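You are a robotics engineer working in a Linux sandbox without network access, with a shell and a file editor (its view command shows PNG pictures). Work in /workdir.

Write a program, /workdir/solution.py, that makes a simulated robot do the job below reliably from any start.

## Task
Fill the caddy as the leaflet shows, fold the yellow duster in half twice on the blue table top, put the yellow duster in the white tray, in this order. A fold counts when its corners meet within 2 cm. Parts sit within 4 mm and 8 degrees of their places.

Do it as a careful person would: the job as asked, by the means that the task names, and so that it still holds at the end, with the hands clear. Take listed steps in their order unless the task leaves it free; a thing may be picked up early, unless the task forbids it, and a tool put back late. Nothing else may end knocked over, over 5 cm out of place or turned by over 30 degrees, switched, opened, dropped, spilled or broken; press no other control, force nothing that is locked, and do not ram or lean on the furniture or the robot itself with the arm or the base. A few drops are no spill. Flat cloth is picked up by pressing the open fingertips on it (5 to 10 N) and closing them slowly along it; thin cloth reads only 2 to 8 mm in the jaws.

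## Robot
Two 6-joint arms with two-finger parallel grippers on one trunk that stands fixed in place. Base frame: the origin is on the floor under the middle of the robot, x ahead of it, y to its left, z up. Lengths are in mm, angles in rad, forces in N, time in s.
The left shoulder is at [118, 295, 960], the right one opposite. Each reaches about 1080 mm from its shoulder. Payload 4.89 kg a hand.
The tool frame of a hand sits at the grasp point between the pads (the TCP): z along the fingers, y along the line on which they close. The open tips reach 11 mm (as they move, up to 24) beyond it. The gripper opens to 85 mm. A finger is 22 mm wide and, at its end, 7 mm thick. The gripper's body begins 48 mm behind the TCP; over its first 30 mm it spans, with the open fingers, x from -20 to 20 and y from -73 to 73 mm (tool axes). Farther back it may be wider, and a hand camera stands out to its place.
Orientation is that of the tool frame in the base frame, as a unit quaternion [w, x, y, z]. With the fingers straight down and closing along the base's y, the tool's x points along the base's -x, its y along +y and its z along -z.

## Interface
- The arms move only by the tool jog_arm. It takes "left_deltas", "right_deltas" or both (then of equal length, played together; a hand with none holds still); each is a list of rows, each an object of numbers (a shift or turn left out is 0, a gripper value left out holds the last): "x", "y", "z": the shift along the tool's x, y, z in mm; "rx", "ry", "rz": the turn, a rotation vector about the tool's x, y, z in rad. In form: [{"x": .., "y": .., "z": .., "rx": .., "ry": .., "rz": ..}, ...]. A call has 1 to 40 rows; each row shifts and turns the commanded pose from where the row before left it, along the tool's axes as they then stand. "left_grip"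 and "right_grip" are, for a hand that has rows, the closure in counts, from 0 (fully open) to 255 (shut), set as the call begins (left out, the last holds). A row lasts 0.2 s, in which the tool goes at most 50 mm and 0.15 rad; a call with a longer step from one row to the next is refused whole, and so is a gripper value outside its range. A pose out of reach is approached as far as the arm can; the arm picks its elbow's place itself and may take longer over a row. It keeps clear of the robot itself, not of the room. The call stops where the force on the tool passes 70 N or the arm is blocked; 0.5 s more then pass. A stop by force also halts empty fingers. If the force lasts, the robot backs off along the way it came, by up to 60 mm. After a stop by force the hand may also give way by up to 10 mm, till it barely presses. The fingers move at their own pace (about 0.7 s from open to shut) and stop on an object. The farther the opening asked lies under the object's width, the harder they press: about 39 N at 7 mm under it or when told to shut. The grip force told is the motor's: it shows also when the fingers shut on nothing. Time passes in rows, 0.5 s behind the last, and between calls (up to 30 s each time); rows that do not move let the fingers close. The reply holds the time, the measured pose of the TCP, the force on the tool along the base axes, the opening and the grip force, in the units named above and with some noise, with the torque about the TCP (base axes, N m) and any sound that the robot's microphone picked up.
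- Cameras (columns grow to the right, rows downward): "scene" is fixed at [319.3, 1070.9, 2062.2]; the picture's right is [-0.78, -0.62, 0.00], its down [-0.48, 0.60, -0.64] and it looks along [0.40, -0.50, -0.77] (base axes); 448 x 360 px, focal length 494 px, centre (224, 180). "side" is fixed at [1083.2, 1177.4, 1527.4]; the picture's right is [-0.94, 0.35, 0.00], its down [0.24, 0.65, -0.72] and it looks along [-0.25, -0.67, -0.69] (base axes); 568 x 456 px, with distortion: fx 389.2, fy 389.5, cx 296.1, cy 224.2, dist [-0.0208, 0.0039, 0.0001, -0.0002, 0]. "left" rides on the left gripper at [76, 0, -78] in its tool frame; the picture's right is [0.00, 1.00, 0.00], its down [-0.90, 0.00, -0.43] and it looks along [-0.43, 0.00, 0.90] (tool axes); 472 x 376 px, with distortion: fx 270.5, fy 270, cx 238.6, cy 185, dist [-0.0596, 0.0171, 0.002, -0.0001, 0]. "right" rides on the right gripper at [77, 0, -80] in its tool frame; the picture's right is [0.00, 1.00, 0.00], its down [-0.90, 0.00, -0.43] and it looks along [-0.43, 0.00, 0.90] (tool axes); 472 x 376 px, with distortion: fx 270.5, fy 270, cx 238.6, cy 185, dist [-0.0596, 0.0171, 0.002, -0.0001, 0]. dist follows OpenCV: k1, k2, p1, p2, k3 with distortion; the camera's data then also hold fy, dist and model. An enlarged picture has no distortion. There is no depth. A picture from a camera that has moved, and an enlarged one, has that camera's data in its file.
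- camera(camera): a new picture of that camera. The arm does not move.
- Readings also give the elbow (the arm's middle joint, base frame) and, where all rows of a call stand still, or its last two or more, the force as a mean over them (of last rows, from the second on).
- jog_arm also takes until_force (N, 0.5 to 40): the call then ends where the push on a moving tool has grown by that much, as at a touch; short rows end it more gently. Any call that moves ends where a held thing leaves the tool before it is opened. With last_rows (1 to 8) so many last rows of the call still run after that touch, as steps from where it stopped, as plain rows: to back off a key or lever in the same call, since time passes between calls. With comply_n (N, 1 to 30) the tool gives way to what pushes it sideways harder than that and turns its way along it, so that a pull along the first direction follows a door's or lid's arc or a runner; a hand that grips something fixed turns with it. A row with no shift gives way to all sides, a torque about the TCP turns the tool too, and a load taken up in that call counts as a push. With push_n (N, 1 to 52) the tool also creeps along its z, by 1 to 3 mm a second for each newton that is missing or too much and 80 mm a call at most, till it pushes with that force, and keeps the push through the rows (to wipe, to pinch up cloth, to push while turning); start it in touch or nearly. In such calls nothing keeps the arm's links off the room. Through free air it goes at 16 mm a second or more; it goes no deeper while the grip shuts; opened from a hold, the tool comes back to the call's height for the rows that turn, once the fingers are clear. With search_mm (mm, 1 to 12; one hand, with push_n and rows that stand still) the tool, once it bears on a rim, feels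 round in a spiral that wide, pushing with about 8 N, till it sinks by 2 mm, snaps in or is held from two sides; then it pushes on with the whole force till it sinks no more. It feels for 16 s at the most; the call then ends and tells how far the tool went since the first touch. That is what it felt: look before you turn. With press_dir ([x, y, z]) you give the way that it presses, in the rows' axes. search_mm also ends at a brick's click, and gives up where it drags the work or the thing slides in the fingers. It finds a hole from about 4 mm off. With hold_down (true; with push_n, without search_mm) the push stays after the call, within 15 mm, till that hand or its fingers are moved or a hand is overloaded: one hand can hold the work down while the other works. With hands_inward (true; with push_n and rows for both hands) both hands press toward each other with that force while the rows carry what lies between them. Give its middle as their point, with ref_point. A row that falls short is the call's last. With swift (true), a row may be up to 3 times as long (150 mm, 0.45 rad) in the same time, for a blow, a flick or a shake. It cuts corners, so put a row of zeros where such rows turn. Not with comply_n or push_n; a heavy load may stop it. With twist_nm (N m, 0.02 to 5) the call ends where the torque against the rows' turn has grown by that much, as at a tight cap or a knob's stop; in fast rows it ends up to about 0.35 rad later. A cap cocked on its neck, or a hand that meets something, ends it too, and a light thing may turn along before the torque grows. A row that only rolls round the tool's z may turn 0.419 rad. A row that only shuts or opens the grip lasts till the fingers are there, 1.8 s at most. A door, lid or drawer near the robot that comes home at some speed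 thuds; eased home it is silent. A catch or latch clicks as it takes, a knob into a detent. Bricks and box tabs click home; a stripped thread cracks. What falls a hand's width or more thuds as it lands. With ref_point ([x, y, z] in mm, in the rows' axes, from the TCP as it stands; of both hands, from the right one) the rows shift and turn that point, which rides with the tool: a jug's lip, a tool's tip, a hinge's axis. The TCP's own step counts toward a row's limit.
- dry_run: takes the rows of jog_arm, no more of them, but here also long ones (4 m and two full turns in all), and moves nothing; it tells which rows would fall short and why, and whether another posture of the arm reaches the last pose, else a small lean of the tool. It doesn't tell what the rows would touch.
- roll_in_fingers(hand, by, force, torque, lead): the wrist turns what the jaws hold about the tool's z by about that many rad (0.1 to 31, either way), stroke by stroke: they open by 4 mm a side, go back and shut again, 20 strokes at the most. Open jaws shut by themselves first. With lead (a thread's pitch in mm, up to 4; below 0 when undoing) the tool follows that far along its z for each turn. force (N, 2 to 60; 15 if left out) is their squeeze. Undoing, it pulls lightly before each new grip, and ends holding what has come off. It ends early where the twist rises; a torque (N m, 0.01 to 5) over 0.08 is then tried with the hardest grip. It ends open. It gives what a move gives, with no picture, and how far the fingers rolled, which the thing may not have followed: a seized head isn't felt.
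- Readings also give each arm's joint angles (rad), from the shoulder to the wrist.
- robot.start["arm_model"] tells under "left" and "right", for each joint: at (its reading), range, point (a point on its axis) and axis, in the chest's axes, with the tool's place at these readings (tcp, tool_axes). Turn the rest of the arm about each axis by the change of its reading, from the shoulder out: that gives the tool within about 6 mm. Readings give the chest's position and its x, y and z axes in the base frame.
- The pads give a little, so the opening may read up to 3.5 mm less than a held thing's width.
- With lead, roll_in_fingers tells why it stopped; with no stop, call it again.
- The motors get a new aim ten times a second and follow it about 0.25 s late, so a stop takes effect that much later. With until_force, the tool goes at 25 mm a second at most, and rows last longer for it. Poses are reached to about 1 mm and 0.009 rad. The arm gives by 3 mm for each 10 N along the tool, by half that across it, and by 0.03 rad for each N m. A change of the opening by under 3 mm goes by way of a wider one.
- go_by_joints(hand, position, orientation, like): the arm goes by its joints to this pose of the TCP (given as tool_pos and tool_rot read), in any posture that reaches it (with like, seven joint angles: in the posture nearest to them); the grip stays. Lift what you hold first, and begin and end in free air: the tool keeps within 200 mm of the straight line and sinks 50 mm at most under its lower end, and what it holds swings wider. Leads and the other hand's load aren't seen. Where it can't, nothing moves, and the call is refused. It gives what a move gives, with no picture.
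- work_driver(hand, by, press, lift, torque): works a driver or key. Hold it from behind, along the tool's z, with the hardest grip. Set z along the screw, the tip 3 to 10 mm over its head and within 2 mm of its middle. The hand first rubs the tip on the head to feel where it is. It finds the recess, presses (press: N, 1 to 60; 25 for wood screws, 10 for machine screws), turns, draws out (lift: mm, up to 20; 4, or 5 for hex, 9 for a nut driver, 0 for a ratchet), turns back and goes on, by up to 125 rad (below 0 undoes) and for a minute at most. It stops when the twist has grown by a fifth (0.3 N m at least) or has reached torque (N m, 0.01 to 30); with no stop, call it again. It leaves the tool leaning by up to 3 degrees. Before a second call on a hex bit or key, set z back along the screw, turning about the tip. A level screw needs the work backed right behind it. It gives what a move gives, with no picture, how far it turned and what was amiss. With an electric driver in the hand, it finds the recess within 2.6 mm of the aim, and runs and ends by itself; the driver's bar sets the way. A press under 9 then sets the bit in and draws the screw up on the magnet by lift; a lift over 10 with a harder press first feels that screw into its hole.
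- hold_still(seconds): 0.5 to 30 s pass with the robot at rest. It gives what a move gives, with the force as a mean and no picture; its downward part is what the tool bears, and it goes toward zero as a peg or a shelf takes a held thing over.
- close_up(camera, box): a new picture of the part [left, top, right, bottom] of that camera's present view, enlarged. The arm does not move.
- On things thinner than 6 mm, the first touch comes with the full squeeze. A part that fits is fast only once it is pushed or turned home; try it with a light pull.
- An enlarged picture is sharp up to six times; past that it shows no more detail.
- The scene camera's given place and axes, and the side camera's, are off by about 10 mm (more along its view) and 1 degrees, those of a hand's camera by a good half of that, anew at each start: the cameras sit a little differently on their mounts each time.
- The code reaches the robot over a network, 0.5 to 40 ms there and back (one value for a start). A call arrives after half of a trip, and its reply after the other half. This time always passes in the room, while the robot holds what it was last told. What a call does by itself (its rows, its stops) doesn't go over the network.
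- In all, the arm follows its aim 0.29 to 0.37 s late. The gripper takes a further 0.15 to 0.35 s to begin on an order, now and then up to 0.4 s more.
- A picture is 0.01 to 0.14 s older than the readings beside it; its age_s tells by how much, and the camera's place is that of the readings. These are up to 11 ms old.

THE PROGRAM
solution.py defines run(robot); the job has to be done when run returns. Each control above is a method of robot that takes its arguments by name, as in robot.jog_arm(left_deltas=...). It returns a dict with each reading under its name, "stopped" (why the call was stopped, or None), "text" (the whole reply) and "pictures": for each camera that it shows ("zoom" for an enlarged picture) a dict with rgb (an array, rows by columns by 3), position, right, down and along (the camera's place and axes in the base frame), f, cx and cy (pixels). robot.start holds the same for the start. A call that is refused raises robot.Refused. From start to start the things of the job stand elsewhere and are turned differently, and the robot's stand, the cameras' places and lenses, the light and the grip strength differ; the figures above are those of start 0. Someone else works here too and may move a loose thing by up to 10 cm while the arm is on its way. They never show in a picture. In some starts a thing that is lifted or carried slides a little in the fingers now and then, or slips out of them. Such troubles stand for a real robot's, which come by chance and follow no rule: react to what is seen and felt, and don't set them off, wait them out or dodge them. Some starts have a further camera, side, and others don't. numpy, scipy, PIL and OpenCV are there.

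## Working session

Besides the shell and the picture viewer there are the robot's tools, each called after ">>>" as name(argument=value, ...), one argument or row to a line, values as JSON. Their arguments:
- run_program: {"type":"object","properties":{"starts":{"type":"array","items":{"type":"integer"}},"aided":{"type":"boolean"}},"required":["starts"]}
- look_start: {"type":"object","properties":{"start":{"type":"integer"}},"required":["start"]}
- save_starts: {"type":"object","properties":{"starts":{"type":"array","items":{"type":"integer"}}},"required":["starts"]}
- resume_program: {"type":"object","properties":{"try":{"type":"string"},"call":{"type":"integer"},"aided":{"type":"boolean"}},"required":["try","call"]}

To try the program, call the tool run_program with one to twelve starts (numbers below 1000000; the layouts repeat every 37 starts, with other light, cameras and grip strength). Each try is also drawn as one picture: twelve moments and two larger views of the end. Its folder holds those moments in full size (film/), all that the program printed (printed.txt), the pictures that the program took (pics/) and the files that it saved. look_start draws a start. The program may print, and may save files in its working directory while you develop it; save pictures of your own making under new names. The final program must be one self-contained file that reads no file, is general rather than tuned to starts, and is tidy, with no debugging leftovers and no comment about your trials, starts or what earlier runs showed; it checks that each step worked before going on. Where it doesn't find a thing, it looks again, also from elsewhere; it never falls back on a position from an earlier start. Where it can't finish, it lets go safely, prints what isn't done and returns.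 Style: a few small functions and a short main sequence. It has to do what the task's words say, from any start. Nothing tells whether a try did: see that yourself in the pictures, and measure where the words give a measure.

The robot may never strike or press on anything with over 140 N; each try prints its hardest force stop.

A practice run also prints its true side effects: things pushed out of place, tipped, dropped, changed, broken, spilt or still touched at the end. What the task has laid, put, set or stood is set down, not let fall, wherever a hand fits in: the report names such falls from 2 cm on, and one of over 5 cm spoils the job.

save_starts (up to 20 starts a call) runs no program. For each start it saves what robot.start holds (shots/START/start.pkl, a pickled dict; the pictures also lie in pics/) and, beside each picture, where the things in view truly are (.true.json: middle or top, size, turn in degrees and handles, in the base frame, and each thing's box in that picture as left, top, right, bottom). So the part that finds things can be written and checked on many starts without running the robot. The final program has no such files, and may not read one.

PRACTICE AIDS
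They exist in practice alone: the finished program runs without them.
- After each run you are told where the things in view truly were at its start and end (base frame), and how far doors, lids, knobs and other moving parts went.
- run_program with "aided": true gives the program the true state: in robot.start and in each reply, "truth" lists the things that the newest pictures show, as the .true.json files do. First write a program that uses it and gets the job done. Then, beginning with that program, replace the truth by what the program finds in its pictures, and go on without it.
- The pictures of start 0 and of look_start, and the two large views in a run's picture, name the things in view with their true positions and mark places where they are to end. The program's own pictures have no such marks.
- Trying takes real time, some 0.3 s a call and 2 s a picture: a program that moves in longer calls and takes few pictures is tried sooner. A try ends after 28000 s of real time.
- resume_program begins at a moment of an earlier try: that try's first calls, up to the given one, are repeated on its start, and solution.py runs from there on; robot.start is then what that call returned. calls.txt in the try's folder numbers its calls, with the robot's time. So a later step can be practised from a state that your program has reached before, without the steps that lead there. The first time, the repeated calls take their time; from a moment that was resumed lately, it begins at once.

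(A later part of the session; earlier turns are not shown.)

View /workdir/view/a.png

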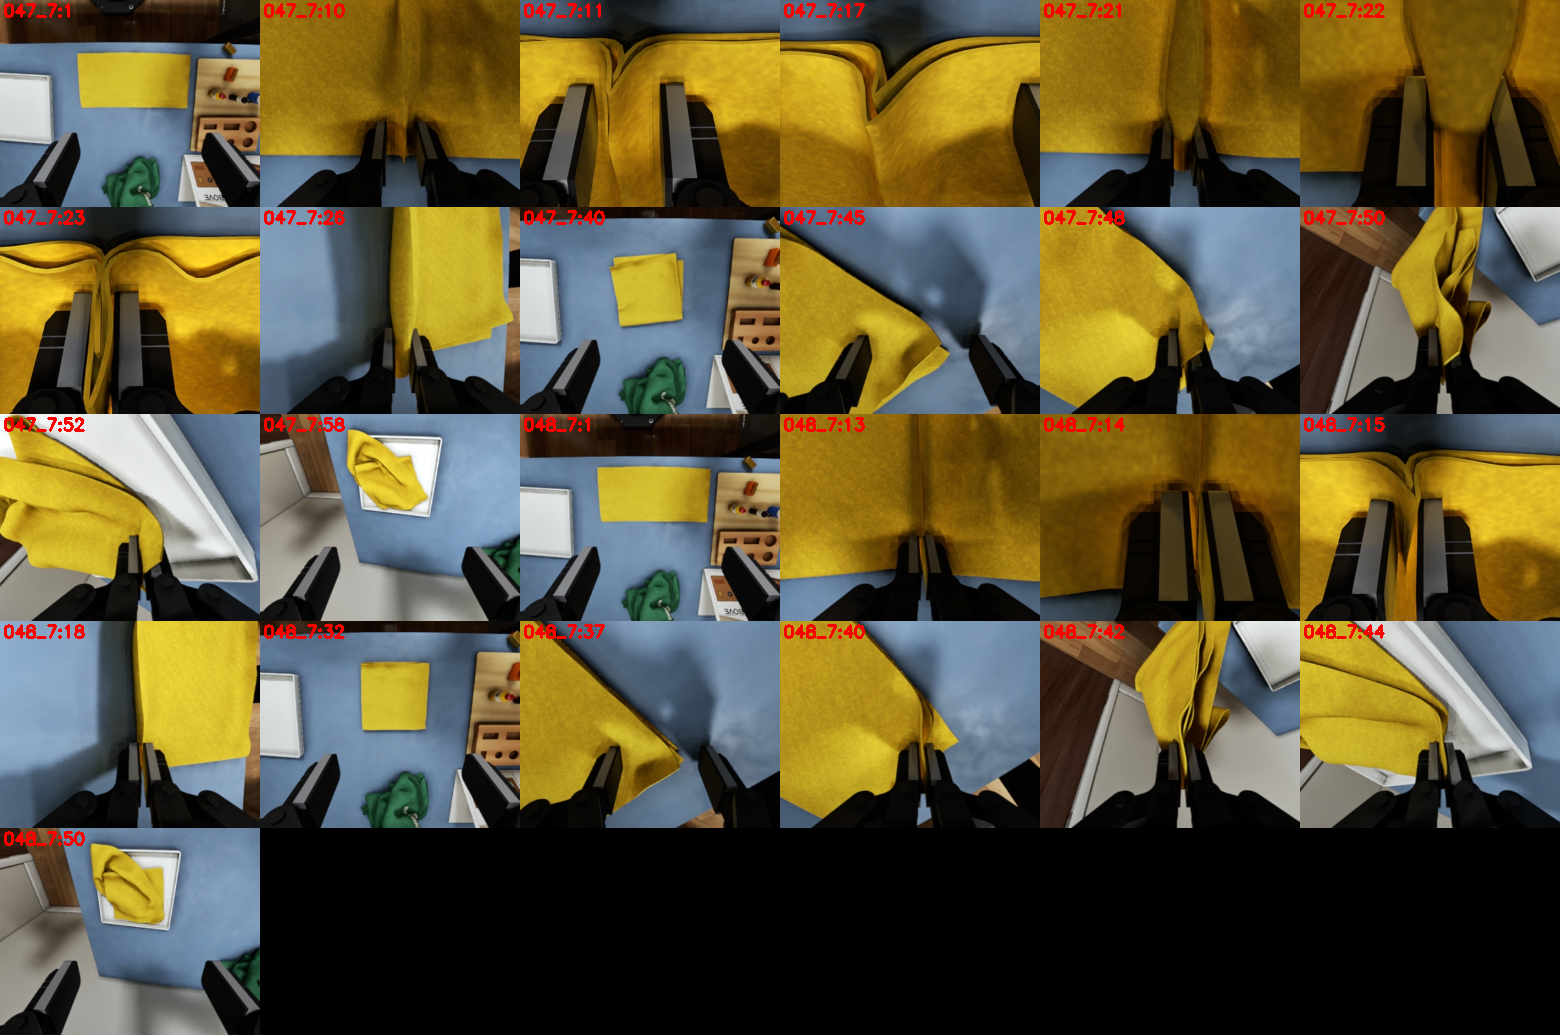

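```bash
cd /workdir
cat src/70_plan.py src/75_look.py
```

```text
# ---------------------------------------------------------------- keeping clear, and choosing a grasp

HOVER, WALL_HEIGHT = 70, 2000

# Room beside the part for each finger, room to keep round the fingers, and the cost of making do with that
BERTHS = ((8, 6, 0), (5.5, 3.5, 1.5), (13, 3.5, 2), (4, 2, 4))


class Skyline:
    """How high the table is built up at each spot, with these parts on it."""

    def __init__(self, room, parts):
        self.chart, self.base, self.grown = room.fine, at(room.table)[2], {}
        behind = np.maximum.accumulate(room.clutter)
        piles = [np.minimum(2.5 * room.chart.cell * depth + foot * (depth > 0), top)
                 for depth, foot, top in ((np.cumsum(behind, axis=0), 20, 290), (depth_in(room.duster), 5, 65))]
        points = self.chart.points
        rim = TRAY_HEIGHT * (np.abs(outside(local(room.tray, points), TRAY_HALF) + 3) < 4)
        self.heights = np.float32(np.max([room.chart.read(np.maximum(*piles), points), room.ground(points) - self.base, rim], axis=0))
        self.heights[self.chart.own[..., 0] > TABLE_HALF[0] - 8] = WALL_HEIGHT
        for part in parts:
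            if part.pose is not None:
                self.add(part.shape, part.pose)

    def add(self, shape, T):
        points = carry(T, np.r_[shape.skin, shape.edge_table[0]])
        cells = np.round(local(self.chart.pose, points)[:, :2] / self.chart.cell + self.chart.count).astype(int)
        np.maximum.at(self.heights, tuple(np.clip(cells, 0, 2 * self.chart.count).T), points[:, 2] - self.base)

    def top(self, points, margin):
        """The height of the highest thing within the margin round each point."""
        if margin not in self.grown:
            size = 2 * round(margin / self.chart.cell) + 1
            kind = cv2.MORPH_ELLIPSE if margin < 20 else cv2.MORPH_RECT
            self.grown[margin] = cv2.dilate(self.heights, cv2.getStructuringElement(kind, (size, size)))
        return self.base + self.chart.read(self.grown[margin], points)

    def gap(self, points, margin):
        return np.min(points[..., 2] - self.top(points, margin), axis=-1)

    def hand_gap(self, arm, poses, opening, margin):
        """For each pose, how far the arm could sink before it touches something."""
        return np.min([self.gap(carry(poses, finger_points(opening).reshape(-1, 3)), margin),
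                       self.gap(carry(poses, HAND_BODY), 14) - 6, self.gap(arm.links(poses), 50) - 55], axis=0)


def travel(arm, sky, goal, load=None, opening=None, speed=200, low=False):
    """Go up as far as is needed to pass over everything, then across, then down to the goal."""
    start = arm.pose
    lowest = max(0 if low else at(start)[2], at(goal)[2], 0 if load is not None else sky.base + 135)
    for height in lowest + np.arange(0, 300, 12):
        up, over = (arm.within_reach(shifted(T, (height - at(T)[2]) * Z)) for T in (start, goal))
        path = np.r_[[up], arm.between(up, over, 40)]
        gap = sky.hand_gap(arm, path, max(arm.opening, opening or 0), 12).min()
        if gap > 12 and (load is None or sky.gap(carry(path, load), 12).min() > 12):
            return arm.go(up, over, goal, speed=speed, opening=opening)
    raise Trouble("there is no free way")


def symmetries(shape):
    """The poses that lay the shape on itself."""
    turns = pose(turn=np.outer(np.arange(0, 6.2, np.pi / (12 if shape.round else 1)), Z))
    return turns if shape.ends_differ else np.r_[turns, turns @ pose(shape.height * Z, np.pi * X)]


def grasps(shape):
    """For each pair of sides: the width, tool poses in the shape's frame that hold it there, and their costs."""
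    widest = shape.rings[:, :2].max(axis=0)
    top = shape.rings[shape.rings[:, 0] > 0.9 * widest[0], 2].max()
    pad = grid(np.linspace(-10, 10, 7), [0], -np.arange(1.5, 35, 3))
    for side in range(1 if shape.round else 2):
        width, span, along = 2 * widest[1 - side], 3.3 if shape.round else widest[side], (X, Y)[side]
        offsets = np.arange(-4, 5) * (max(span, 10) / 4)
        pitch, offset, height = grid(np.arange(-12, 12) * np.pi / 12, offsets, np.arange(top, 0, -1.5 - top / 25)).T[..., None]
        fingers = np.sin(pitch) * along - np.cos(pitch) * Z
        tips = frame(offset * along + height * Z, np.cross(np.cross(Z, along), fingers), fingers)
        touch = carry(tips, pad)
        touching = (np.abs(touch @ along) < span) & (touch[..., 2] > 0) & (touch[..., 2] < top)
        count = np.maximum(touching.sum(axis=1), 1)
        centre = np.sum(touch * touching[..., None], axis=1) / count[:, None]
        lopsided = np.abs(touching @ pad[:, 0]) / count + np.abs(centre @ along) / 2
        costs = (8 if shape.round else 20) / count + 0.12 * lopsided + 0.02 * np.abs(centre[:, 2] - top / 2)
        yield width, (tips @ pose(-finger_tip(width) * Z))[count > 4], costs[count > 4]


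def posture_costs(arm, sky, poses, width):
    """What it costs the arm to take these poses; infinite where it plainly cannot."""
    costs = np.full(poses.shape[:-2], np.inf)
    steep = poses[..., 2, 2] < -0.48
    T = poses[steep]
    tips = grid([-11, 11], [-width / 2 - 9, width / 2 + 9], [finger_tip(width)])
    can = arm.reaches(T) & arm.reaches(shifted(T, HOVER * Z)) & (sky.gap(carry(T, tips), 0) > 1)
    costs[steep] = np.where(can, 3 * np.arccos(np.minimum(-T[:, 2, 2], 1)) ** 1.5 + 0.25 * np.abs(arm.roll(T)), np.inf)
    return costs


def berth_costs(arm, sky, poses, costs, width):
    """The costs with that of a tight spot added, and how wide to open the hand at each pose."""
    untried, openings, extra = np.isfinite(costs), np.zeros(costs.shape), np.full(costs.shape, np.inf)
    for room_for_finger, margin, cost in BERTHS:
        opening, fits = width + 2 * room_for_finger, untried.copy()
        fits[untried] = sky.hand_gap(arm, poses[untried], opening, margin) > 1.5
        extra[fits], openings[fits], untried = cost, opening, untried & ~fits
    return costs + extra, openings


def plan_transfer(arm, room, part, goal):
    """The best way to take the part from where it is to the goal in one grasp, or None."""
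    start = frame(at(part.pose), Z, axis(part.pose, 2)) if part.shape.round and part.pose[2, 2] < 0.98 else part.pose
    ends, skies, best = [T @ symmetries(part.shape) for T in (start, goal)], [], None
    for T in (start, goal):
        skies.append(Skyline(room, [other for other in PARTS if other is not part]))
        skies[-1].add(part.shape, T)
    for width, holds, costs in grasps(part.shape):
        postures = [posture_costs(arm, sky, end[:, None] @ holds, width) for sky, end in zip(skies, ends)]
        least = costs + postures[0].min(axis=0) + postures[1].min(axis=0)
        for batch in np.array_split(np.argsort(least), len(least) // 15):
            if least[batch[0]] >= (best.cost - 0.5 if best else np.inf):
                break
            (picking, pick_openings), (placing, place_openings) = (
                berth_costs(arm, sky, end[:, None] @ holds[batch], posture[:, batch], width)
                for sky, end, posture in zip(skies, ends, postures))
            total = costs[batch] + picking.min(axis=0) + placing.min(axis=0)
            k = total.argmin()
            i, j = picking[:, k].argmin(), placing[:, k].argmin()
            if total[k] < (best.cost if best else np.inf):
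                best = SimpleNamespace(cost=total[k], width=width, hold=holds[batch[k]], start=ends[0][i], goal=ends[1][j],
                                       pick_opening=pick_openings[i, k], place_opening=place_openings[j, k])
    return best


def free_spots(room, parts, near):
    """Bare, flat spots well away from these parts and all else, the nearest to a point first."""
    sky = Skyline(room, parts)
    spots = Chart(room.table, TABLE_HALF - 70, 15).points.reshape(-1, 3)
    spots[:, 2] = room.ground(spots)
    rim = np.abs(outside(local(room.board, spots), BOARD_HALF))
    spots = spots[(sky.top(spots, 50) < spots[:, 2] + 10) & (rim > 40) & ~room.on(spots, "caddy", "tray")]
    return spots[np.argsort(norm(spots - near))]


# ---------------------------------------------------------------- looking round

def go_to_look(arm, table, target, offset, turn=0, sky=None):
    """Aim the camera at the target from this offset in the table's axes, or from as near to there as the arm gets."""
    eye = target + table[:3, :3] @ offset
    for _ in range(40):
        T = sight_pose(eye, target, bearing(axis(table, 0)) + turn)
        if not arm.reaches(T):
            eye = eye + 15 * level(arm.shoulder - eye)
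        elif sky and sky.hand_gap(arm, T, FULLY_OPEN, 12) < 20:
            eye = eye + 12 * Z - 6 * axis(table, 0)
        else:
            break
    opening = None if arm.holds else FULLY_OPEN
    if sky:
        travel(arm, sky, T, opening=opening, speed=240)
    else:
        arm.go(T, opening=opening, speed=240)


def look(arm, table, target, offset, turn=0, width=None, sky=None):
    go_to_look(arm, table, target, offset, turn, sky)
    return snap(arm, target if width else None, width)


def park(arm):
    arm.go(frame(np.array([440, 450 * arm.side, 1100]), -X, -Z), speed=240)


def find_table(robot, arms):
    """The table's rough pose from the fixed cameras; if they don't show it, again with the arms drawn back."""
    pictures = robot.start["pictures"]
    names = [name for name in pictures if name not in ("left", "right")]
    for _ in range(2):
        in_the_way = np.concatenate([arm.links(arm.pose) for arm in arms])
        views = [View(pictures[name], in_the_way=in_the_way) for name in names]
        table, match = find_rectangle(views, "table", TABLE_HALF + 20, Chart(pose((600, 0, TABLE_HEIGHT)), (1300, 1500), 20))
        if match > 0.2:
            return facing_away(table)
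        for arm in arms:
            park(arm)
        pictures = {name: robot.camera(camera=name)["pictures"][name] for name in names}
    raise Trouble("the blue table was not found")


def best_caddy(views, table):
    finds = [find_caddy(view, table) for view in views if view.shows["wood"].mean() > 0.04]
    return max(finds, key=lambda find: find[1], default=(table, 0))


def overview(arm, table):
    """Pictures of the whole table from high up, and the pose of the caddy in them."""
    views = []
    for x, ys in ((-150, (-390, -130, 130, 390)), (-50, (260, 0, -260))):
        views += [look(arm, table, carry(table, [(x, y, 0)])[0], (-130, 0, 470)) for y in ys]
        caddy, match = best_caddy(views[-len(ys):], table)
        if match > 22:
            return views, caddy
    raise Trouble("the caddy was not found")


def explore(arm, table):
    """Calibrate the hand's camera on the caddy's holes, and find the big things on the table."""
    views, caddy = overview(arm, table)
    stands = (((-30, 110, 270), -1.3), ((-10, 0, 290), 0), ((-30, -110, 270), 1.3), ((-150, 0, 250), 0))
    near = [look(arm, caddy, at(caddy), offset, turn, 190) for offset, turn in stands]
    views += [look(arm, caddy, carry(caddy, [(-40, y, 0)])[0], (-30, 0, 300)) for y in (-130, 130)]
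    caddy, edges = fit_edges(CADDY, caddy, near + views, (12, 12, 9, 9, 6, 6, 4, 3, 2, 1.5, 1.5), (30, 30, 30, 0, 0, 0.1), calibrate=True)
    if fit_edges(CADDY, caddy, near, (1.5,), np.zeros(6))[1] < 0.5:
        raise Trouble("the camera could not be calibrated on the caddy")
    table = shifted(table, (at(caddy)[2] - CADDY.height - BOARD_HEIGHT - at(table)[2]) * Z)
    room = Room(locate(views, "table", TABLE_HALF, Chart(table, TABLE_HALF + 200, 10)))
    room.caddy = caddy
    room.board = locate(views, "wood", BOARD_HALF, Chart(shifted(room.table, BOARD_HEIGHT * Z), TABLE_HALF, 6))
    room.tray = locate(views, "white", TRAY_HALF, Chart(shifted(room.table, TRAY_HEIGHT * Z), TABLE_HALF, 6))
    room.map_duster(views)
    room.map_clutter(views)
    return room


def track_caddy(room, views, start):
    """Fit the caddy anew, from this pose, to the rims that the parts leave in sight; they move along with it."""
    placed = [part for part in PARTS if part.placed]
    views = [view.without([carry(hole_of(start, part), part.shape.corners.clip([-99, -99, CADDY.depth], None))
                           for part in placed]) for view in views]
    caddy, edges = fit_edges(CADDY, start, views, (6, 4, 3, 2, 1.5, 1.5), (3, 3, 0, 0, 0, 0.01))
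    if edges > 0.45 and norm(carry(caddy, CADDY.points) - carry(room.caddy, CADDY.points)).max() > 1.5:
        room.caddy = caddy
        for part in placed:
            part.pose = hole_of(caddy, part)
    return edges > 0.45


def survey(arm, room, whole_table=False):
    """Look over the board and its surroundings, or over the whole table, and find the parts that are still loose."""
    middle = 0 if whole_table else local(room.table, at(room.board))[1] - 40
    front = [(-200, y, -110) for y in np.arange(-450, 451, 180) if whole_table or abs(y) < 300]
    back = [(-100 + 60 * whole_table, y, -10) for y in np.arange(420, -421, -210) if whole_table or abs(y) < 300]
    sky = Skyline(room, PARTS)
    views = [look(arm, room.table, carry(room.table, [(x, middle + y, 0)])[0], (lean, 0, 320), sky=sky)
             for x, y, lean in front + back]
    if not track_caddy(room, views, room.caddy):
        track_caddy(room, views, best_caddy(views, room.table)[0])
    room.map_duster(views)
    for view in views:
        room.weigh(view)
    for part in sorted(PARTS, key=lambda part: (not part.placed, PLAINEST_FIRST.index(part.shape.colours[0]))):
        if not part.placed:
            fits = search(room, part, views)
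            part.leads = [T for score, _, T in fits[:3] if score > 0.14]
            part.pose = part.leads[0] if part.leads else None
        for view in views if part.pose is not None else ():
            explain(view, part)


def close_look(arm, room, part, offset):
    """An enlarged picture of the part, without the parts that stand in front of it."""
    middle = middle_of(part)
    view = look(arm, room.table, middle, offset, width=55 + 0.7 * part.shape.height, sky=Skyline(room, PARTS))
    nearer = lambda other: norm((middle_of(other) - at(view.camera))[:2]) < norm((middle - at(view.camera))[:2])
    view = view.without([carry(other.pose, other.shape.corners) for other in PARTS if other.placed and nearer(other)])
    room.weigh(view)
    return view


def inspect(arm, room, part):
    """Follow the part's leads till enlarged pictures show it, and fit its pose to them; returns the pictures."""
    for part.pose in part.leads:
        views = []
        for offset in ((-90, 70, 220), (10, -70, 230), (-100, -50, 210)):
            views.append(close_look(arm, room, part, offset))
            if len(views) > 1:
                spots = middle_of(part) + grid(range(-15, 16, 3), range(-15, 16, 3), [0])
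                poses = [part.pose, *likely_poses(room, part.shape, views, spots)]
                _, edges, T = best_fit(room, part.shape, views, poses, 12)
                if edges > 0.5:
                    part.pose, part.leads = T, [T]
                    return views
    part.pose, part.leads = None, []
    raise Trouble(f"the {part.name} was not found")
```

```bash
cd /workdir; cat src/80_caddy.py src/99_main.py src/60_parts.py
```

```text
# ---------------------------------------------------------------- filling the caddy

def pick(arm, room, part, plan, views):
    """Look once more from just above the part, then take it."""
    travel(arm, Skyline(room, PARTS), shifted(plan.start @ plan.hold, HOVER * Z), opening=plan.pick_opening)
    view = snap(arm, middle_of(part), 40 + part.shape.height)
    seen, edges = fit_edges(part.shape, plan.start, [view], (3, 2, 1.5), (2, 2, 0, 0, 0, 0.05))
    if edges < 0.35 or norm(at(seen) - at(plan.start)) > 3:
        raise Trouble(f"the {part.name} has moved")
    target = fit_edges(part.shape, plan.start, views + [view], (2, 1.5), FLAT)[0] @ plan.hold
    arm.settle_at(shifted(target, HOVER * Z))
    if arm.go(target, until_force=6) and at(arm.pose)[2] > at(target)[2] + 2:
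        raise Trouble(f"the fingers met something on their way to the {part.name}")
    arm.settle_at(target)
    part.pose = None
    arm.grip(0)
    if abs(arm.opening + 1.5 - plan.width) > 4:
        raise Trouble(f"the fingers did not close on the {part.name}")


def seen_hold(arm, part, hold):
    """The tool's pose on the held part: as it was, unless the hand's camera clearly shows that the part has slid."""
    tool, pads = arm.pose, pose(10 * Z)
    held = tool @ np.linalg.inv(hold)
    view = snap(arm, middle_of(part, held), 25 + part.shape.height)
    fits = []
    for drop, turn in grid([0, 4, 8, 12], [0, -0.12, 0.12]):
        slid = shifted(tool, -drop * Z) @ pads @ pose(turn=turn * Y) @ np.linalg.inv(hold @ pads)
        T, edges = fit_edges(part.shape, slid, [view], (3, 2, 1.5, 1, 1), (3, 0.3, 3, 0, 0.1, 0), tool[:3, :3])
        step = step_between(held @ hold @ pads, T @ hold @ pads)
        slide = norm(step[:3]) + 40 * norm(step[3:])
        fits.append((edges - 0.015 * slide + 0.05 * (slide < 5), edges, slide, T))
    _, edges, slide, T = max(fits, key=lambda fit: fit[0])
    return np.linalg.inv(T) @ tool if edges > 0.4 and slide > 8 else hold


def lower(arm, target):
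    """Lower the hand gently to the target and a little beyond, till something bears."""
    arm.go(shifted(target, -8 * Z), speed=12, until_force=4)


def release(arm, part, plan):
    arm.grip(plan.place_opening)
    part.pose, part.leads = plan.goal, [plan.goal]
    arm.go(shifted(arm.pose, HOVER * Z), speed=100)


def carry_to(arm, room, part, plan, height):
    """Bring the held part to this height above its goal."""
    load = carry(np.linalg.inv(plan.hold), part.shape.skin[:400])
    travel(arm, Skyline(room, PARTS), shifted(plan.goal @ plan.hold, height * Z), load)
    plan.hold = seen_hold(arm, part, plan.hold)


def insert(arm, room, part, plan):
    """Put the held part in its hole, feeling for the hole where the part bears on its rim."""
    goal_on_caddy = np.linalg.inv(room.caddy) @ plan.goal
    for _ in range(3):
        carry_to(arm, room, part, plan, CADDY.depth + 22)
        held = carry(arm.pose @ np.linalg.inv(plan.hold), part.shape.corners)
        track_caddy(room, [snap(arm).without([held])], room.caddy)
        plan.goal = room.caddy @ goal_on_caddy
        target = plan.goal @ plan.hold
        arm.settle_at(shifted(target, (CADDY.depth + 5) * Z))
        lower(arm, target)
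        if 9 < at(arm.pose)[2] - at(target)[2] < CADDY.depth + 8:
            arm.grip(None, push_n=8, search_mm=3, press_dir=(-arm.pose[2, :3]).tolist())
        if at(arm.pose)[2] - at(target)[2] < 9:
            return release(arm, part, plan)
        arm.go(shifted(arm.pose, 20 * Z), speed=100)
    raise Trouble(f"the {part.name} does not go into its hole")


def in_its_hole(room, part):
    hole = hole_of(room.caddy, part)
    upright = abs(part.pose[2, 2]) > 0.99 and (part.pose[2, 2] > 0 or not part.shape.ends_differ)
    return upright and norm(middle_of(part) - middle_of(part, hole)) < 4


def seen_seated(arm, room, part):
    """Whether the part is seen from two sides to sit in its hole."""
    views = [close_look(arm, room, part, (-100, side, 210)) for side in (-80, 80)]
    part.pose, edges = fit_edges(part.shape, part.pose, views, (5, 3, 2, 1.5), (2, 2, 1, 0.02, 0.02, 0.02), ground=room.ground)
    track_caddy(room, [view.without([carry(part.pose, part.shape.corners)]) for view in views], room.caddy)
    return edges > 0.5 and in_its_hole(room, part)


def put_aside(arm, room, part, views, away_from):
    """Stand the part on a free spot, or else lay it there with its top toward the robot; false if neither can be done."""
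    spots = free_spots(room, [other for other in PARTS if other is not part], at(part.pose))
    spots = spots[norm(spots - away_from) > 110][:40:13]
    ways = [shifted(room.table, -at(room.table)) @ pose(turn=tilt * Y) @ pose(turn=turn * Z)
            for tilt, turn in grid([0, -np.pi / 2], [0] if part.shape.round else [0, np.pi / 2])]
    plans = (plan_transfer(arm, room, part, goal) for way in ways for goal in laid_down(room, part.shape, spots, way)[0])
    plan = next(filter(None, plans), None)
    if plan:
        pick(arm, room, part, plan, views)
        carry_to(arm, room, part, plan, 22)
        lower(arm, plan.goal @ plan.hold)
        release(arm, part, plan)
    return plan is not None


def make_room(arm, room, part):
    """Move the loose part that stands nearest to this one out of the way; false if none is near or can be taken."""
    distance = lambda other: norm(middle_of(other) - middle_of(part))
    loose = [other for other in PARTS if other is not part and not other.placed and other.leads]
    return any(put_aside(arm, room, other, inspect(arm, room, other), middle_of(part))
               for other in sorted(loose, key=distance) if distance(other) < 90)


def advance(arm, room, part):
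    """Put the part in its hole or, where that takes more than one grasp, get one step nearer to it."""
    views = inspect(arm, room, part)
    part.placed = in_its_hole(room, part)
    if part.placed:
        return
    plan = plan_transfer(arm, room, part, hole_of(room.caddy, part))
    if not plan or (plan.cost > 9 and part.pose[2, 2] < 0.7):
        if put_aside(arm, room, part, views, at(room.caddy)):
            return
    if plan:
        pick(arm, room, part, plan, views)
        insert(arm, room, part, plan)
        part.placed = seen_seated(arm, room, part)
    elif not make_room(arm, room, part):
        raise Trouble(f"the {part.name} cannot be got at")


def let_go(arm, room):
    """Put what the hand still holds on a free spot, and raise the hand."""
    if arm.holds:
        arm.go(shifted(arm.pose, 30 * Z), speed=100)
        spot = free_spots(room, PARTS, at(arm.pose))[0]
        travel(arm, Skyline(room, PARTS), shifted(arm.pose, spot + 130 * Z - at(arm.pose)), grid([-30, 30], [-30, 30], [90]))
        arm.go(shifted(arm.pose, -130 * Z), speed=25, until_force=4)
    arm.grip(arm.opening + 10)
    arm.go(shifted(arm.pose, 60 * Z), speed=100)


def fill_caddy(arm, room):
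    survey(arm, room)
    for part in PARTS:
        misses = 0
        for _ in range(8):
            try:
                advance(arm, room, part)
            except Trouble as trouble:
                print(trouble)
                misses += not part.leads
                let_go(arm, room)
                survey(arm, room, whole_table=misses % 2 == 0 and misses > 0)
            if part.placed:
                part.pose = hole_of(room.caddy, part)
                break
        else:
            print(f"the {part.name} is not in the caddy")


def run(robot):
    readings = dict(robot.start)
    arms = [Arm(robot, name, readings) for name in ("left", "right")]
    table = find_table(robot, arms)
    main, helper = sorted(arms, key=lambda arm: norm(arm.shoulder - at(table)))
    park(helper)
    room = explore(main, table)
    fill_caddy(main, room)


# ---------------------------------------------------------------- finding the parts

RESTING = pose(turn=np.pi / 2 * np.array([0 * Z, Y, 2 * X, X]))
ANY_WAY, FLAT = (4, 4, 4, 0.15, 0.15, 0.15), (4, 4, 4, 0, 0, 0.15)
PLAINEST_FIRST = ("blue", "pink", "yellow", "black", "orange", "white", "brass")
DICE = np.random.default_rng(0)


def agreement(shape, poses, views, count=300):
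    """For each pose, how much the pictures' colours speak for the shape being there; about 1 at best."""
    points, total = np.float32(carry(poses, shape.skin[:count])), 0
    for view in views:
        sight = np.einsum("nij,ni->nj", poses[:, :3, :3], unit(at(view.camera) - at(poses)))
        facing, pixels = np.maximum(sight @ shape.normals[:count].T, 0), view.project(points)
        for colour in set(shape.colours):
            own = shape.colours[:count] == colour
            total = total + dot(facing[:, own], sample(view.evidence[colour], pixels[:, own]))
    return total * 4 / count / len(views)


def laid_down(room, shape, middles, turns):
    """Poses of the shape with these middles and turns that touch the ground, and how far their low sides gape."""
    poses = pose(middles) @ turns @ pose(-Z * shape.height / 2)
    points = carry(poses, np.r_[shape.corners[::4 if shape.round else 1], shape.skin[:40]])
    gaps = np.sort(points[..., 2] - room.ground(points), axis=1)
    poses[:, 2, 3] -= gaps[:, 0]
    return poses, gaps[:, 7] - gaps[:, 0]


def likely_poses(room, shape, views, spots):
    """For each way of lying or standing, the pose near one of the spots that the colours speak for most."""
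    for rest in RESTING[:3 if shape.round else 4]:
        middles, count = spots[DICE.integers(len(spots), size=1200)], 40
        turns = pose(turn=DICE.uniform(-np.pi, np.pi, (len(middles), 1)) * Z) @ rest
        for spread in (1, 0.7, 0.5, 0.3, 0.15, 0):
            poses, gapes = laid_down(room, shape, middles, turns)
            scores = agreement(shape, poses, views, count) - 0.01 * gapes
            best = np.argsort(-scores)[np.arange(200) % int(4 + 26 * spread)]
            jitter = spread * DICE.normal(size=(len(best), 6)) * (np.arange(len(best)) >= 30)[:, None]
            middles = middles[best] + 6 * jitter[:, :3]
            turns, count = pose(turn=jitter[:, 3:] * [0.15, 0.15, 0.4]) @ turns[best], 150
        yield poses[scores.argmax()]


def squared(shape, T):
    """The nearest pose in which the shape stands or lies flat, about the same middle."""
    up = T[2, :3].copy()
    flat = up * [1, 1, 0] if shape.round and abs(up[2]) < 0.7 else up * (np.abs(up) == np.abs(up).max())
    return T @ pose(Z * shape.height / 2, np.cross(unit(flat), up)) @ pose(-Z * shape.height / 2)


def fitted(room, shape, T, views, flat=False):
    """The pose fitted to the edges, after a score for it and the share of edges found."""
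    T, freedom = (squared(shape, T), FLAT) if flat else (T, ANY_WAY)
    T, edges = fit_edges(shape, T, views, (6, 4, 3, 2, 1.5), freedom, ground=room.ground)
    points = carry(T, np.r_[shape.corners, shape.skin[:200]])
    afloat = np.min(points[:, 2] - room.ground(points))
    likely = (0.6 + 0.4 * np.exp(-(afloat / 4) ** 2)) * (0.85 if shape.ends_differ and T[2, 2] < -0.5 else 1)
    return likely * (1.07 if flat else 1) * edges * max(agreement(shape, T[None], views)[0], 0) ** 0.2, edges, T


def best_fit(room, shape, views, poses, retries):
    """The best fit of the shape from these poses, and from shaken and reversed copies of the best so far."""
    best = max((fitted(room, shape, T, views, flat) for T in poses for flat in (False, True)), key=lambda fit: fit[0])
    for k in range(retries):
        turn = pose(turn=DICE.normal(size=3) * 0.15) @ shifted(best[2], -at(best[2])) @ pose(turn=np.pi * X * (k % 5 == 0))
        middle = carry(best[2], [Z * shape.height / 2]) + DICE.normal(size=3) * 2.5
        fit = fitted(room, shape, laid_down(room, shape, middle, turn)[0][0], views, k % 2)
        best = max(best, fit, key=lambda fit: fit[0])
    return best


def search(room, part, views):
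    """Fits of the part at the spots that show its colour most, best first."""
    chart, fits = Chart(room.table, TABLE_HALF + 15, 3), []
    chart.points[..., 2] = room.ground(chart.points) + 14
    share, seen = chart.share(views, lambda view: view.evidence[part.shape.colours[0]])
    share = ndimage.gaussian_filter(np.maximum(share, 0) * np.minimum(seen, 2), 5 / chart.cell)
    share[room.chart.read(depth_in(~room.clutter), chart.points) < 3] = 0
    while len(fits) < 5 and share.max() > 0.12 and all(fit[0] < 0.33 for fit in fits):
        peak = chart.points[np.unravel_index(share.argmax(), share.shape)]
        distance = norm(chart.points - peak)
        seeing = [view for view in views if sample(view.clear, view.project(peak[None]))[0] > 0] or views
        poses = likely_poses(room, part.shape, seeing, chart.points[distance < 10 + part.shape.height / 3])
        fits.append(best_fit(room, part.shape, seeing, poses, 2))
        share[np.minimum(distance, norm(chart.points - middle_of(part, fits[-1][2])) - 5) < 30] = 0
    return sorted(fits, key=lambda fit: -fit[0])


def middle_of(part, T=None):
    return carry(part.pose if T is None else T, [Z * part.shape.height / 2])[0]


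def explain(view, part):
    """Let the part's pixels no longer speak for or against other parts."""
    pixels = view.outline(carry(part.pose, part.shape.corners), 1)
    for image in view.evidence.values():
        image[pixels] = 0
```

```bash
cd /workdir; ls; wc -l src/*.py dev.py lab0.py exp.py; cat src/90_duster.py
```

```text
__pycache__
dev.py
exp.py
keep
lab.py
lab0.py
lab2.py
mk.sh
old
pics
runs
shots
solution.py
src
start0
tools
view
    99 src/10_geom.py
   177 src/20_arm.py
   113 src/30_view.py
   158 src/40_shapes.py
   156 src/50_room.py
   100 src/60_parts.py
   141 src/70_plan.py
   142 src/75_look.py
   159 src/80_caddy.py
   170 src/85_hands.py
    59 src/87_lanes.py
    82 src/88_outline.py
   245 src/90_duster.py
    10 src/99_main.py
    84 src/base.py
    99 src/kin0.py
    72 dev.py
    68 lab0.py
    58 exp.py
  2192 total


# ---------------------------------------------------------------- spreading, folding and putting away the duster

INSET, BITE, CORNER_OPENING = 23, 40, 42
HALF_DIAGONAL = 119
ANY_LAYERS, SEVERAL_LAYERS = (0.9, 15), (2.7, 15)
SHEET_ENDS = (325, 245, 230, 215, 200, 185, 170, 155, 140)


def corner_grips(room, duster, tips, aside=0):
    """Steps that pinch a ridge across each of these tips."""
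    outward = duster.outward[tips]
    return grips(room, duster.tips[tips] - 11 * outward + np.cross(Z, outward) * np.reshape(aside, (-1, 1)), outward)


def put_down(arms, room, sky):
    """After a mishap, lay what is still held on the table, with one hand."""
    holding = list(filter(holds_cloth, arms))[:1]
    let_loose([arm for arm in arms if arm not in holding], 40)
    for arm in holding:
        start = steps_at(carry(arm.pose, [finger_tip(0) * Z]) + 30 * Z, bearing(axis(arm.pose, 1)))
        lift_clear([arm])
        park(arms[arm is arms[0]])
        lanes = diagonal(room, arm.side), room.bay @ pose((90, -60 * arm.side, 0), arm.side * np.pi / 2 * Z)
        paths, _ = easiest(sky, [(9 * k, [arm], way) for k, lane in enumerate(lanes) for way in trailing(start, lane)])
        follow(paths, 1, speed=150)
        let_loose([arm], 40)


def fetch(arm, room, sky, duster):
    """Take the duster by its crispest tip, and lay it out along the bay's diagonal."""
    choices = [(5 * bluntness + cost, [arm], way) for k, bluntness in enumerate(duster.bluntness)
               for cost, way in enumerate(trailing(corner_grips(room, duster, [k]), diagonal(room, arm.side)))]
    paths, _ = easiest(sky, choices)
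    pinch(paths, CORNER_OPENING, ANY_LAYERS)
    follow(paths, 1, 3, speed=170)
    follow(paths, 3, speed=130)
    let_loose([arm], CORNER_OPENING)


def lay_as_triangle(arms, room, sky, duster):
    """Lift the duster by two crisp tips far apart, draw it out between them, and lay it down folded on that line."""
    side, choices = arms[0].side, []
    for ends in map(list, permutations(range(len(duster.tips)), 2)):
        apart = norm(np.subtract(*duster.tips[ends]))
        if apart > 150:
            start = corner_grips(room, duster, ends, [7 * arm.side for arm in arms])
            way = laying(start, 405, diagonal(room, -side), side, FROM_THE_DIAGONAL)
            choices.append((20 * duster.bluntness[ends].sum() - apart / 8, arms, way))
    paths, _ = easiest(sky, choices)
    pinch(paths, CORNER_OPENING, ANY_LAYERS)
    follow(paths, 1, 3, speed=170)
    draw_out(paths, 3)
    follow(paths, 4, speed=130)
    let_loose(arms, CORNER_OPENING)


def leg_holds(room, duster):
    """Holds on a triangle. Along the leg to its sharper end one layer stands out: one hand takes the very edge of that
    near the apex, the other takes an end of the fold."""
    legs = sorted(duster.legs(), key=lambda leg: leg[1])
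    apex, along = legs[0][2], unit(legs[0][0] - legs[0][2])
    for (end, _, _), (cost, inset, slack, span) in zip(legs, ((0, 29, 21, DUSTER - 68), (10, 13, 0, DUSTER - 25))):
        inward = unit(duster.middle - end)
        start = grips(room, np.array([apex + inset * along, end + 16 * inward]), np.array([along, -inward]))
        yield cost, start, np.outer((slack, 0), along), span


def edge_holds(room, duster):
    """Holds on an open duster: each hand takes up one of its edges near a corner. A hem only opens where it hangs at
    the bottom, so the edge should be one of full length, and best the one that trailed last time."""
    for k in range(4):
        ends, along = duster.corners[[k - 1, k]], unit(duster.corners[k] - duster.corners[k - 1])
        inward = unit(np.cross(along, np.cross(duster.middle - ends[0], along)))
        start = grips(room, ends + np.outer((INSET, -INSET), along) + 13 * inward, inward)
        short = max(DUSTER - 6 - duster.sides[[k - 1, k - 3]].mean(), 0)
        yield 2 * short - 12 * inward @ axis(room.bay, 0), start, np.zeros((2, 3)), DUSTER - 2 * INSET


def slide(arm, room, sky, start, goal):
    """Press on the duster at one pose on the table, and slide it to another."""
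    turn = wrapped(bearing(axis(goal, 0)) - bearing(axis(start, 0)))
    first = grips(room, at(start)[None], axis(start, 1))
    path = easiest(sky, [(0, [arm], [first, first + np.r_[(at(goal) - at(start))[:2], 0, turn, 0]])])[0][arm]
    touch_down({arm: path}, FULLY_OPEN)
    arm.go(shifted(path[1], at(arm.pose) - at(path[0])), speed=60, push_n=4)
    let_loose([arm], FULLY_OPEN)


def slide_in(arms, room, sky, end, wanted, behind):
    """Where the hands could not draw the duster far enough into the bay, slide it the rest of the way."""
    if end < wanted - 1:
        park(arms[1])
        slide(arms[0], room, sky, *room.bay @ pose(np.outer((end - behind, wanted - behind), X)))


def lay_as_sheet(arms, room, sky, holds):
    """Lift the duster by two neighbouring corners, and draw it over the table's edge into the bay."""
    choices = []
    for cost, start, slack, span in holds:
        for order, end in product(([0, 1], [1, 0]), SHEET_ENDS):
            way = laying(start[order], span, room.bay, arms[0].side, as_a_sheet(end))
            way[1:3, :, :3] += slack[order]
            choices.append((cost - min(end, 260) / 10, arms, way))
    paths, way = easiest(sky, choices)
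    pinch(paths, CORNER_OPENING, ANY_LAYERS)
    follow(paths, 1, 3, speed=170)
    draw_out(paths, 3)
    follow(paths, 4, -2, speed=130)
    jog({arm: [np.zeros(6)] for arm in arms}, opening=18)
    follow(paths, -2, speed=70)
    lift_clear(arms)
    slide_in(arms, room, sky, local(room.bay, way[-3, 0, :3])[0], SHEET_ENDS[0], 70)


def pat_corners(arm, room, sky, duster):
    """Press down the corners that the fingers have left curled."""
    for corner in duster.corners[np.argsort(bearing(duster.corners - duster.middle))]:
        out = level(corner - duster.middle)
        ways = [[grips(room, (corner - inset * out)[None], heading(bearing(out) + turn)) + (0, 0, z, 0, 0)
                 for inset, z in ((20, 0), (48, 30), (22, 8))] for turn in np.arange(4) * np.pi / 4]
        with suppress(Trouble):
            path = easiest(sky, [(k, [arm], way) for k, way in enumerate(ways)])[0][arm]
            travel(arm, sky, path[1], opening=12, speed=240, low=True)
            arm.go(path[2], speed=80)
            arm.go(shifted(path[0], -12 * Z), speed=25, until_force=9)
            arm.go(shifted(arm.pose, 40 * Z))


def spread_out(arms, room, sky, duster, shapes):
    """Get the duster one step nearer to lying flat; where it keeps coming out in the same shape, begin anew."""
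    shape, patience = ("triangle", 2) if duster.legs() else ("open", 6) if duster.share > 0.55 else ("heap", 1)
    shapes.append(shape)
    if shapes[-patience - 1:].count(shape) > patience:
        shapes.clear()
        fetch(arms[0], room, sky, duster)
    elif shape == "heap":
        lay_as_triangle(arms, room, sky, duster)
    else:
        lay_as_sheet(arms, room, sky, (leg_holds if shape == "triangle" else edge_holds)(room, duster))


def longest_draw(arms, room, span):
    """How far both hands can draw a fold into the bay with their palms ahead of their fingers."""
    ends = np.arange(75, 166, 5)
    wrists = [carry(room.bay, grid(ends + 70, [arm.side * span / 2], [0])) - arm.shoulder for arm in arms]
    return ends[np.all(norm(np.array(wrists)[..., :2]) < 915, axis=0)].max(initial=ends[0])


def fold(arms, room, sky, duster, opens):
    """Lift the duster by the line on which it is to be folded, and draw it, hanging in half, onto the table. Takes and
    returns the way in which its loose edges lie from its middle."""
    choices = []
    for corners, cuts in ((np.roll(duster.corners, k, axis=0), np.roll(duster.cuts, k)) for k in range(4)):
        a, b = corners[:2].mean(axis=0), corners[2:].mean(axis=0)
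        across = (norm(corners[0] - corners[1]) + norm(corners[2] - corners[3])) / 2
        on_top = arms[0].side * np.cross(a - b, corners - b)[:, 2] > 0
        start = grips(room, np.array([a, b]) + np.outer((INSET, -INSET), unit(b - a)), np.cross(Z, b - a))
        span = norm(b - a) * 1.02 - 2 * INSET
        end = 75 if STROKE else longest_draw(arms, room, span)
        if across > 0.8 * DUSTER:
            way = laying(start, span, room.bay, arms[0].side, as_a_fold(end, 0 if STROKE else 0.6))
            choices.append((abs(across - DUSTER) / 5 + cuts[on_top].max() / 5, arms, way))
    paths, way = easiest(sky, choices)
    pinch(paths, OPEN[duster.share < 0.7], ANY_LAYERS if duster.share > 0.7 else SEVERAL_LAYERS, evenly=True)
    follow(paths, 1, 6, speed=130)
    where('hanging', paths)
    follow(paths, 6, 7, speed=130)
    follow(paths, 7, speed=80)
    where('laid', paths)
    if STROKE:
        jog({arm: [np.zeros(6)] for arm in arms}, opening=22)
        stroke = lambda arm, x, z: arm.rolled(at(arm.pose) + x * axis(room.bay, 0) + z * Z, unit(axis(arm.pose, 2) + x / 242 * axis(room.bay, 0)), arm.roll(arm.pose))
        move({arm: [stroke(arm, 18, -1), stroke(arm, 40, 22)] for arm in arms}, speed=60)
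        lift_clear(arms)
    else:
        let_loose(arms, 22, backward=True)
    where('released', paths)
    slide_in(arms, room, sky, local(room.bay, way[-1, 0, :3])[0], DUSTER / 2, 25)
    first, last = (level(way[k, 0, :3] - way[k, 1, :3]) for k in (0, -1))
    return (opens @ first) * last - axis(room.bay, 0)


def clamping(arm, room, square):
    """The poses that swing the open hand round the square's corner, where it stands out over the table's edge, and lift
    it till it hangs; None if it does not stand out so or the arm cannot."""
    middle, inward = local(room.bay, at(square)), axis(square, 0)
    ahead, aside, _ = inward @ room.bay[:3, :3]
    back = (middle[0] + 7 + 11 * abs(aside)) / max(ahead, 0.1)
    tip = np.r_[(at(square) - back * inward)[:2], at(room.bay)[2]]
    for slope, flip in product((0.4, 0.55, 0.7), (1, -1)) if ahead > 0.75 and abs(HALF_DIAGONAL - BITE - back) < 10 else ():
        along, z, pitch = np.array([(-20, 130, 1.3), (-20, 0, 1.2), (-15, -14, 0.85), (4, -14, slope), (0, 3, slope),
                                    (10, 50, 0.8), (60, 140, 1.2), (100, 240, np.pi / 2)]).T[..., None]
        fingers = np.cos(pitch) * inward - np.sin(pitch) * Z
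        path = frame(tip + along * inward + z * Z, flip * np.cross(Z, inward), fingers) @ pose(-finger_tip(0) * Z)
        if np.abs(arm.roll(path)).max() < 2 and all(can_move({arm: shifted(path, -spare * inward)}) for spare in (0, 20)):
            return path
    return None


def bring_to_the_edge(arm, room, sky, square):
    """Slide and turn the square till its corner stands out over the table's edge; returns the way that this points."""
    for y, turn in grid([-45, 0], [0.26, 0, 0.5]):
        x = (HALF_DIAGONAL - BITE) * np.cos(turn) - 7 - 11 * np.sin(turn)
        stand = room.bay @ pose((x, y * arm.side, 0), turn * arm.side * Z)
        if clamping(arm, room, stand) is not None:
            slide(arm, room, sky, square, stand)
            return -axis(stand, 0)
    raise Trouble("the hand cannot get to the table's edge")


def find_tray(arm, room, sky):
    view = look(arm, room.table, at(room.tray), (-60, 0, 450), sky=sky)
    room.tray = locate([view], "white", TRAY_HALF, Chart(room.tray, (260, 260), 4))


def put_in_tray(arm, room, sky, clamp):
    """Take the folded duster by its four corners, and draw it into the tray along a diagonal; returns the way it went."""
    arm.go(*clamp[:2], opening=FULLY_OPEN)
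    arm.go(*clamp[2:5], speed=50)
    where('round it', [arm])
    arm.grip(0)
    where('clamped', [arm])
    if not holds_cloth(arm):
        let_loose([arm], FULLY_OPEN, backward=True)
        raise Trouble("the fingers missed the folded duster")
    arm.go(*clamp[5:], speed=100)
    where('hanging', [arm])
    start, choices = steps_at(carry(arm.pose, [finger_tip(0) * Z]), bearing(axis(arm.pose, 1))), []
    for lane, face in product(room.tray @ pose((4 - TRAY_HEIGHT) * Z, np.outer(np.arange(1, 8, 2) * np.pi / 4, Z)), (1, -1)):
        turn = wrapped(bearing(face * axis(lane, 0)) - start[0, 3])
        way = [steps_at(carry(lane, [(x, 0, z)]), start[0, 3] + turn, face * tilt) for x, z, tilt in INTO_THE_TRAY]
        run_up = carry(lane, grid(np.linspace(-290, -170, 5), [-50, 0, 50], [0]))
        choices.append((0.3 * abs(turn) + 20 * np.mean(sky.top(run_up, 10) > sky.base + 30), [arm], [start, *way]))
    paths, way = easiest(sky, choices)
    follow(paths, 1, 2, speed=150)
    follow(paths, 2, speed=90)
    where('laid', paths)
    let_loose(paths, 22, backward=True)
    return level(way[-1, 0, :3] - way[-2, 0, :3])


def in_the_tray(room, duster):
    return outside(local(room.tray, duster.outline), TRAY_HALF).max() < -3
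```

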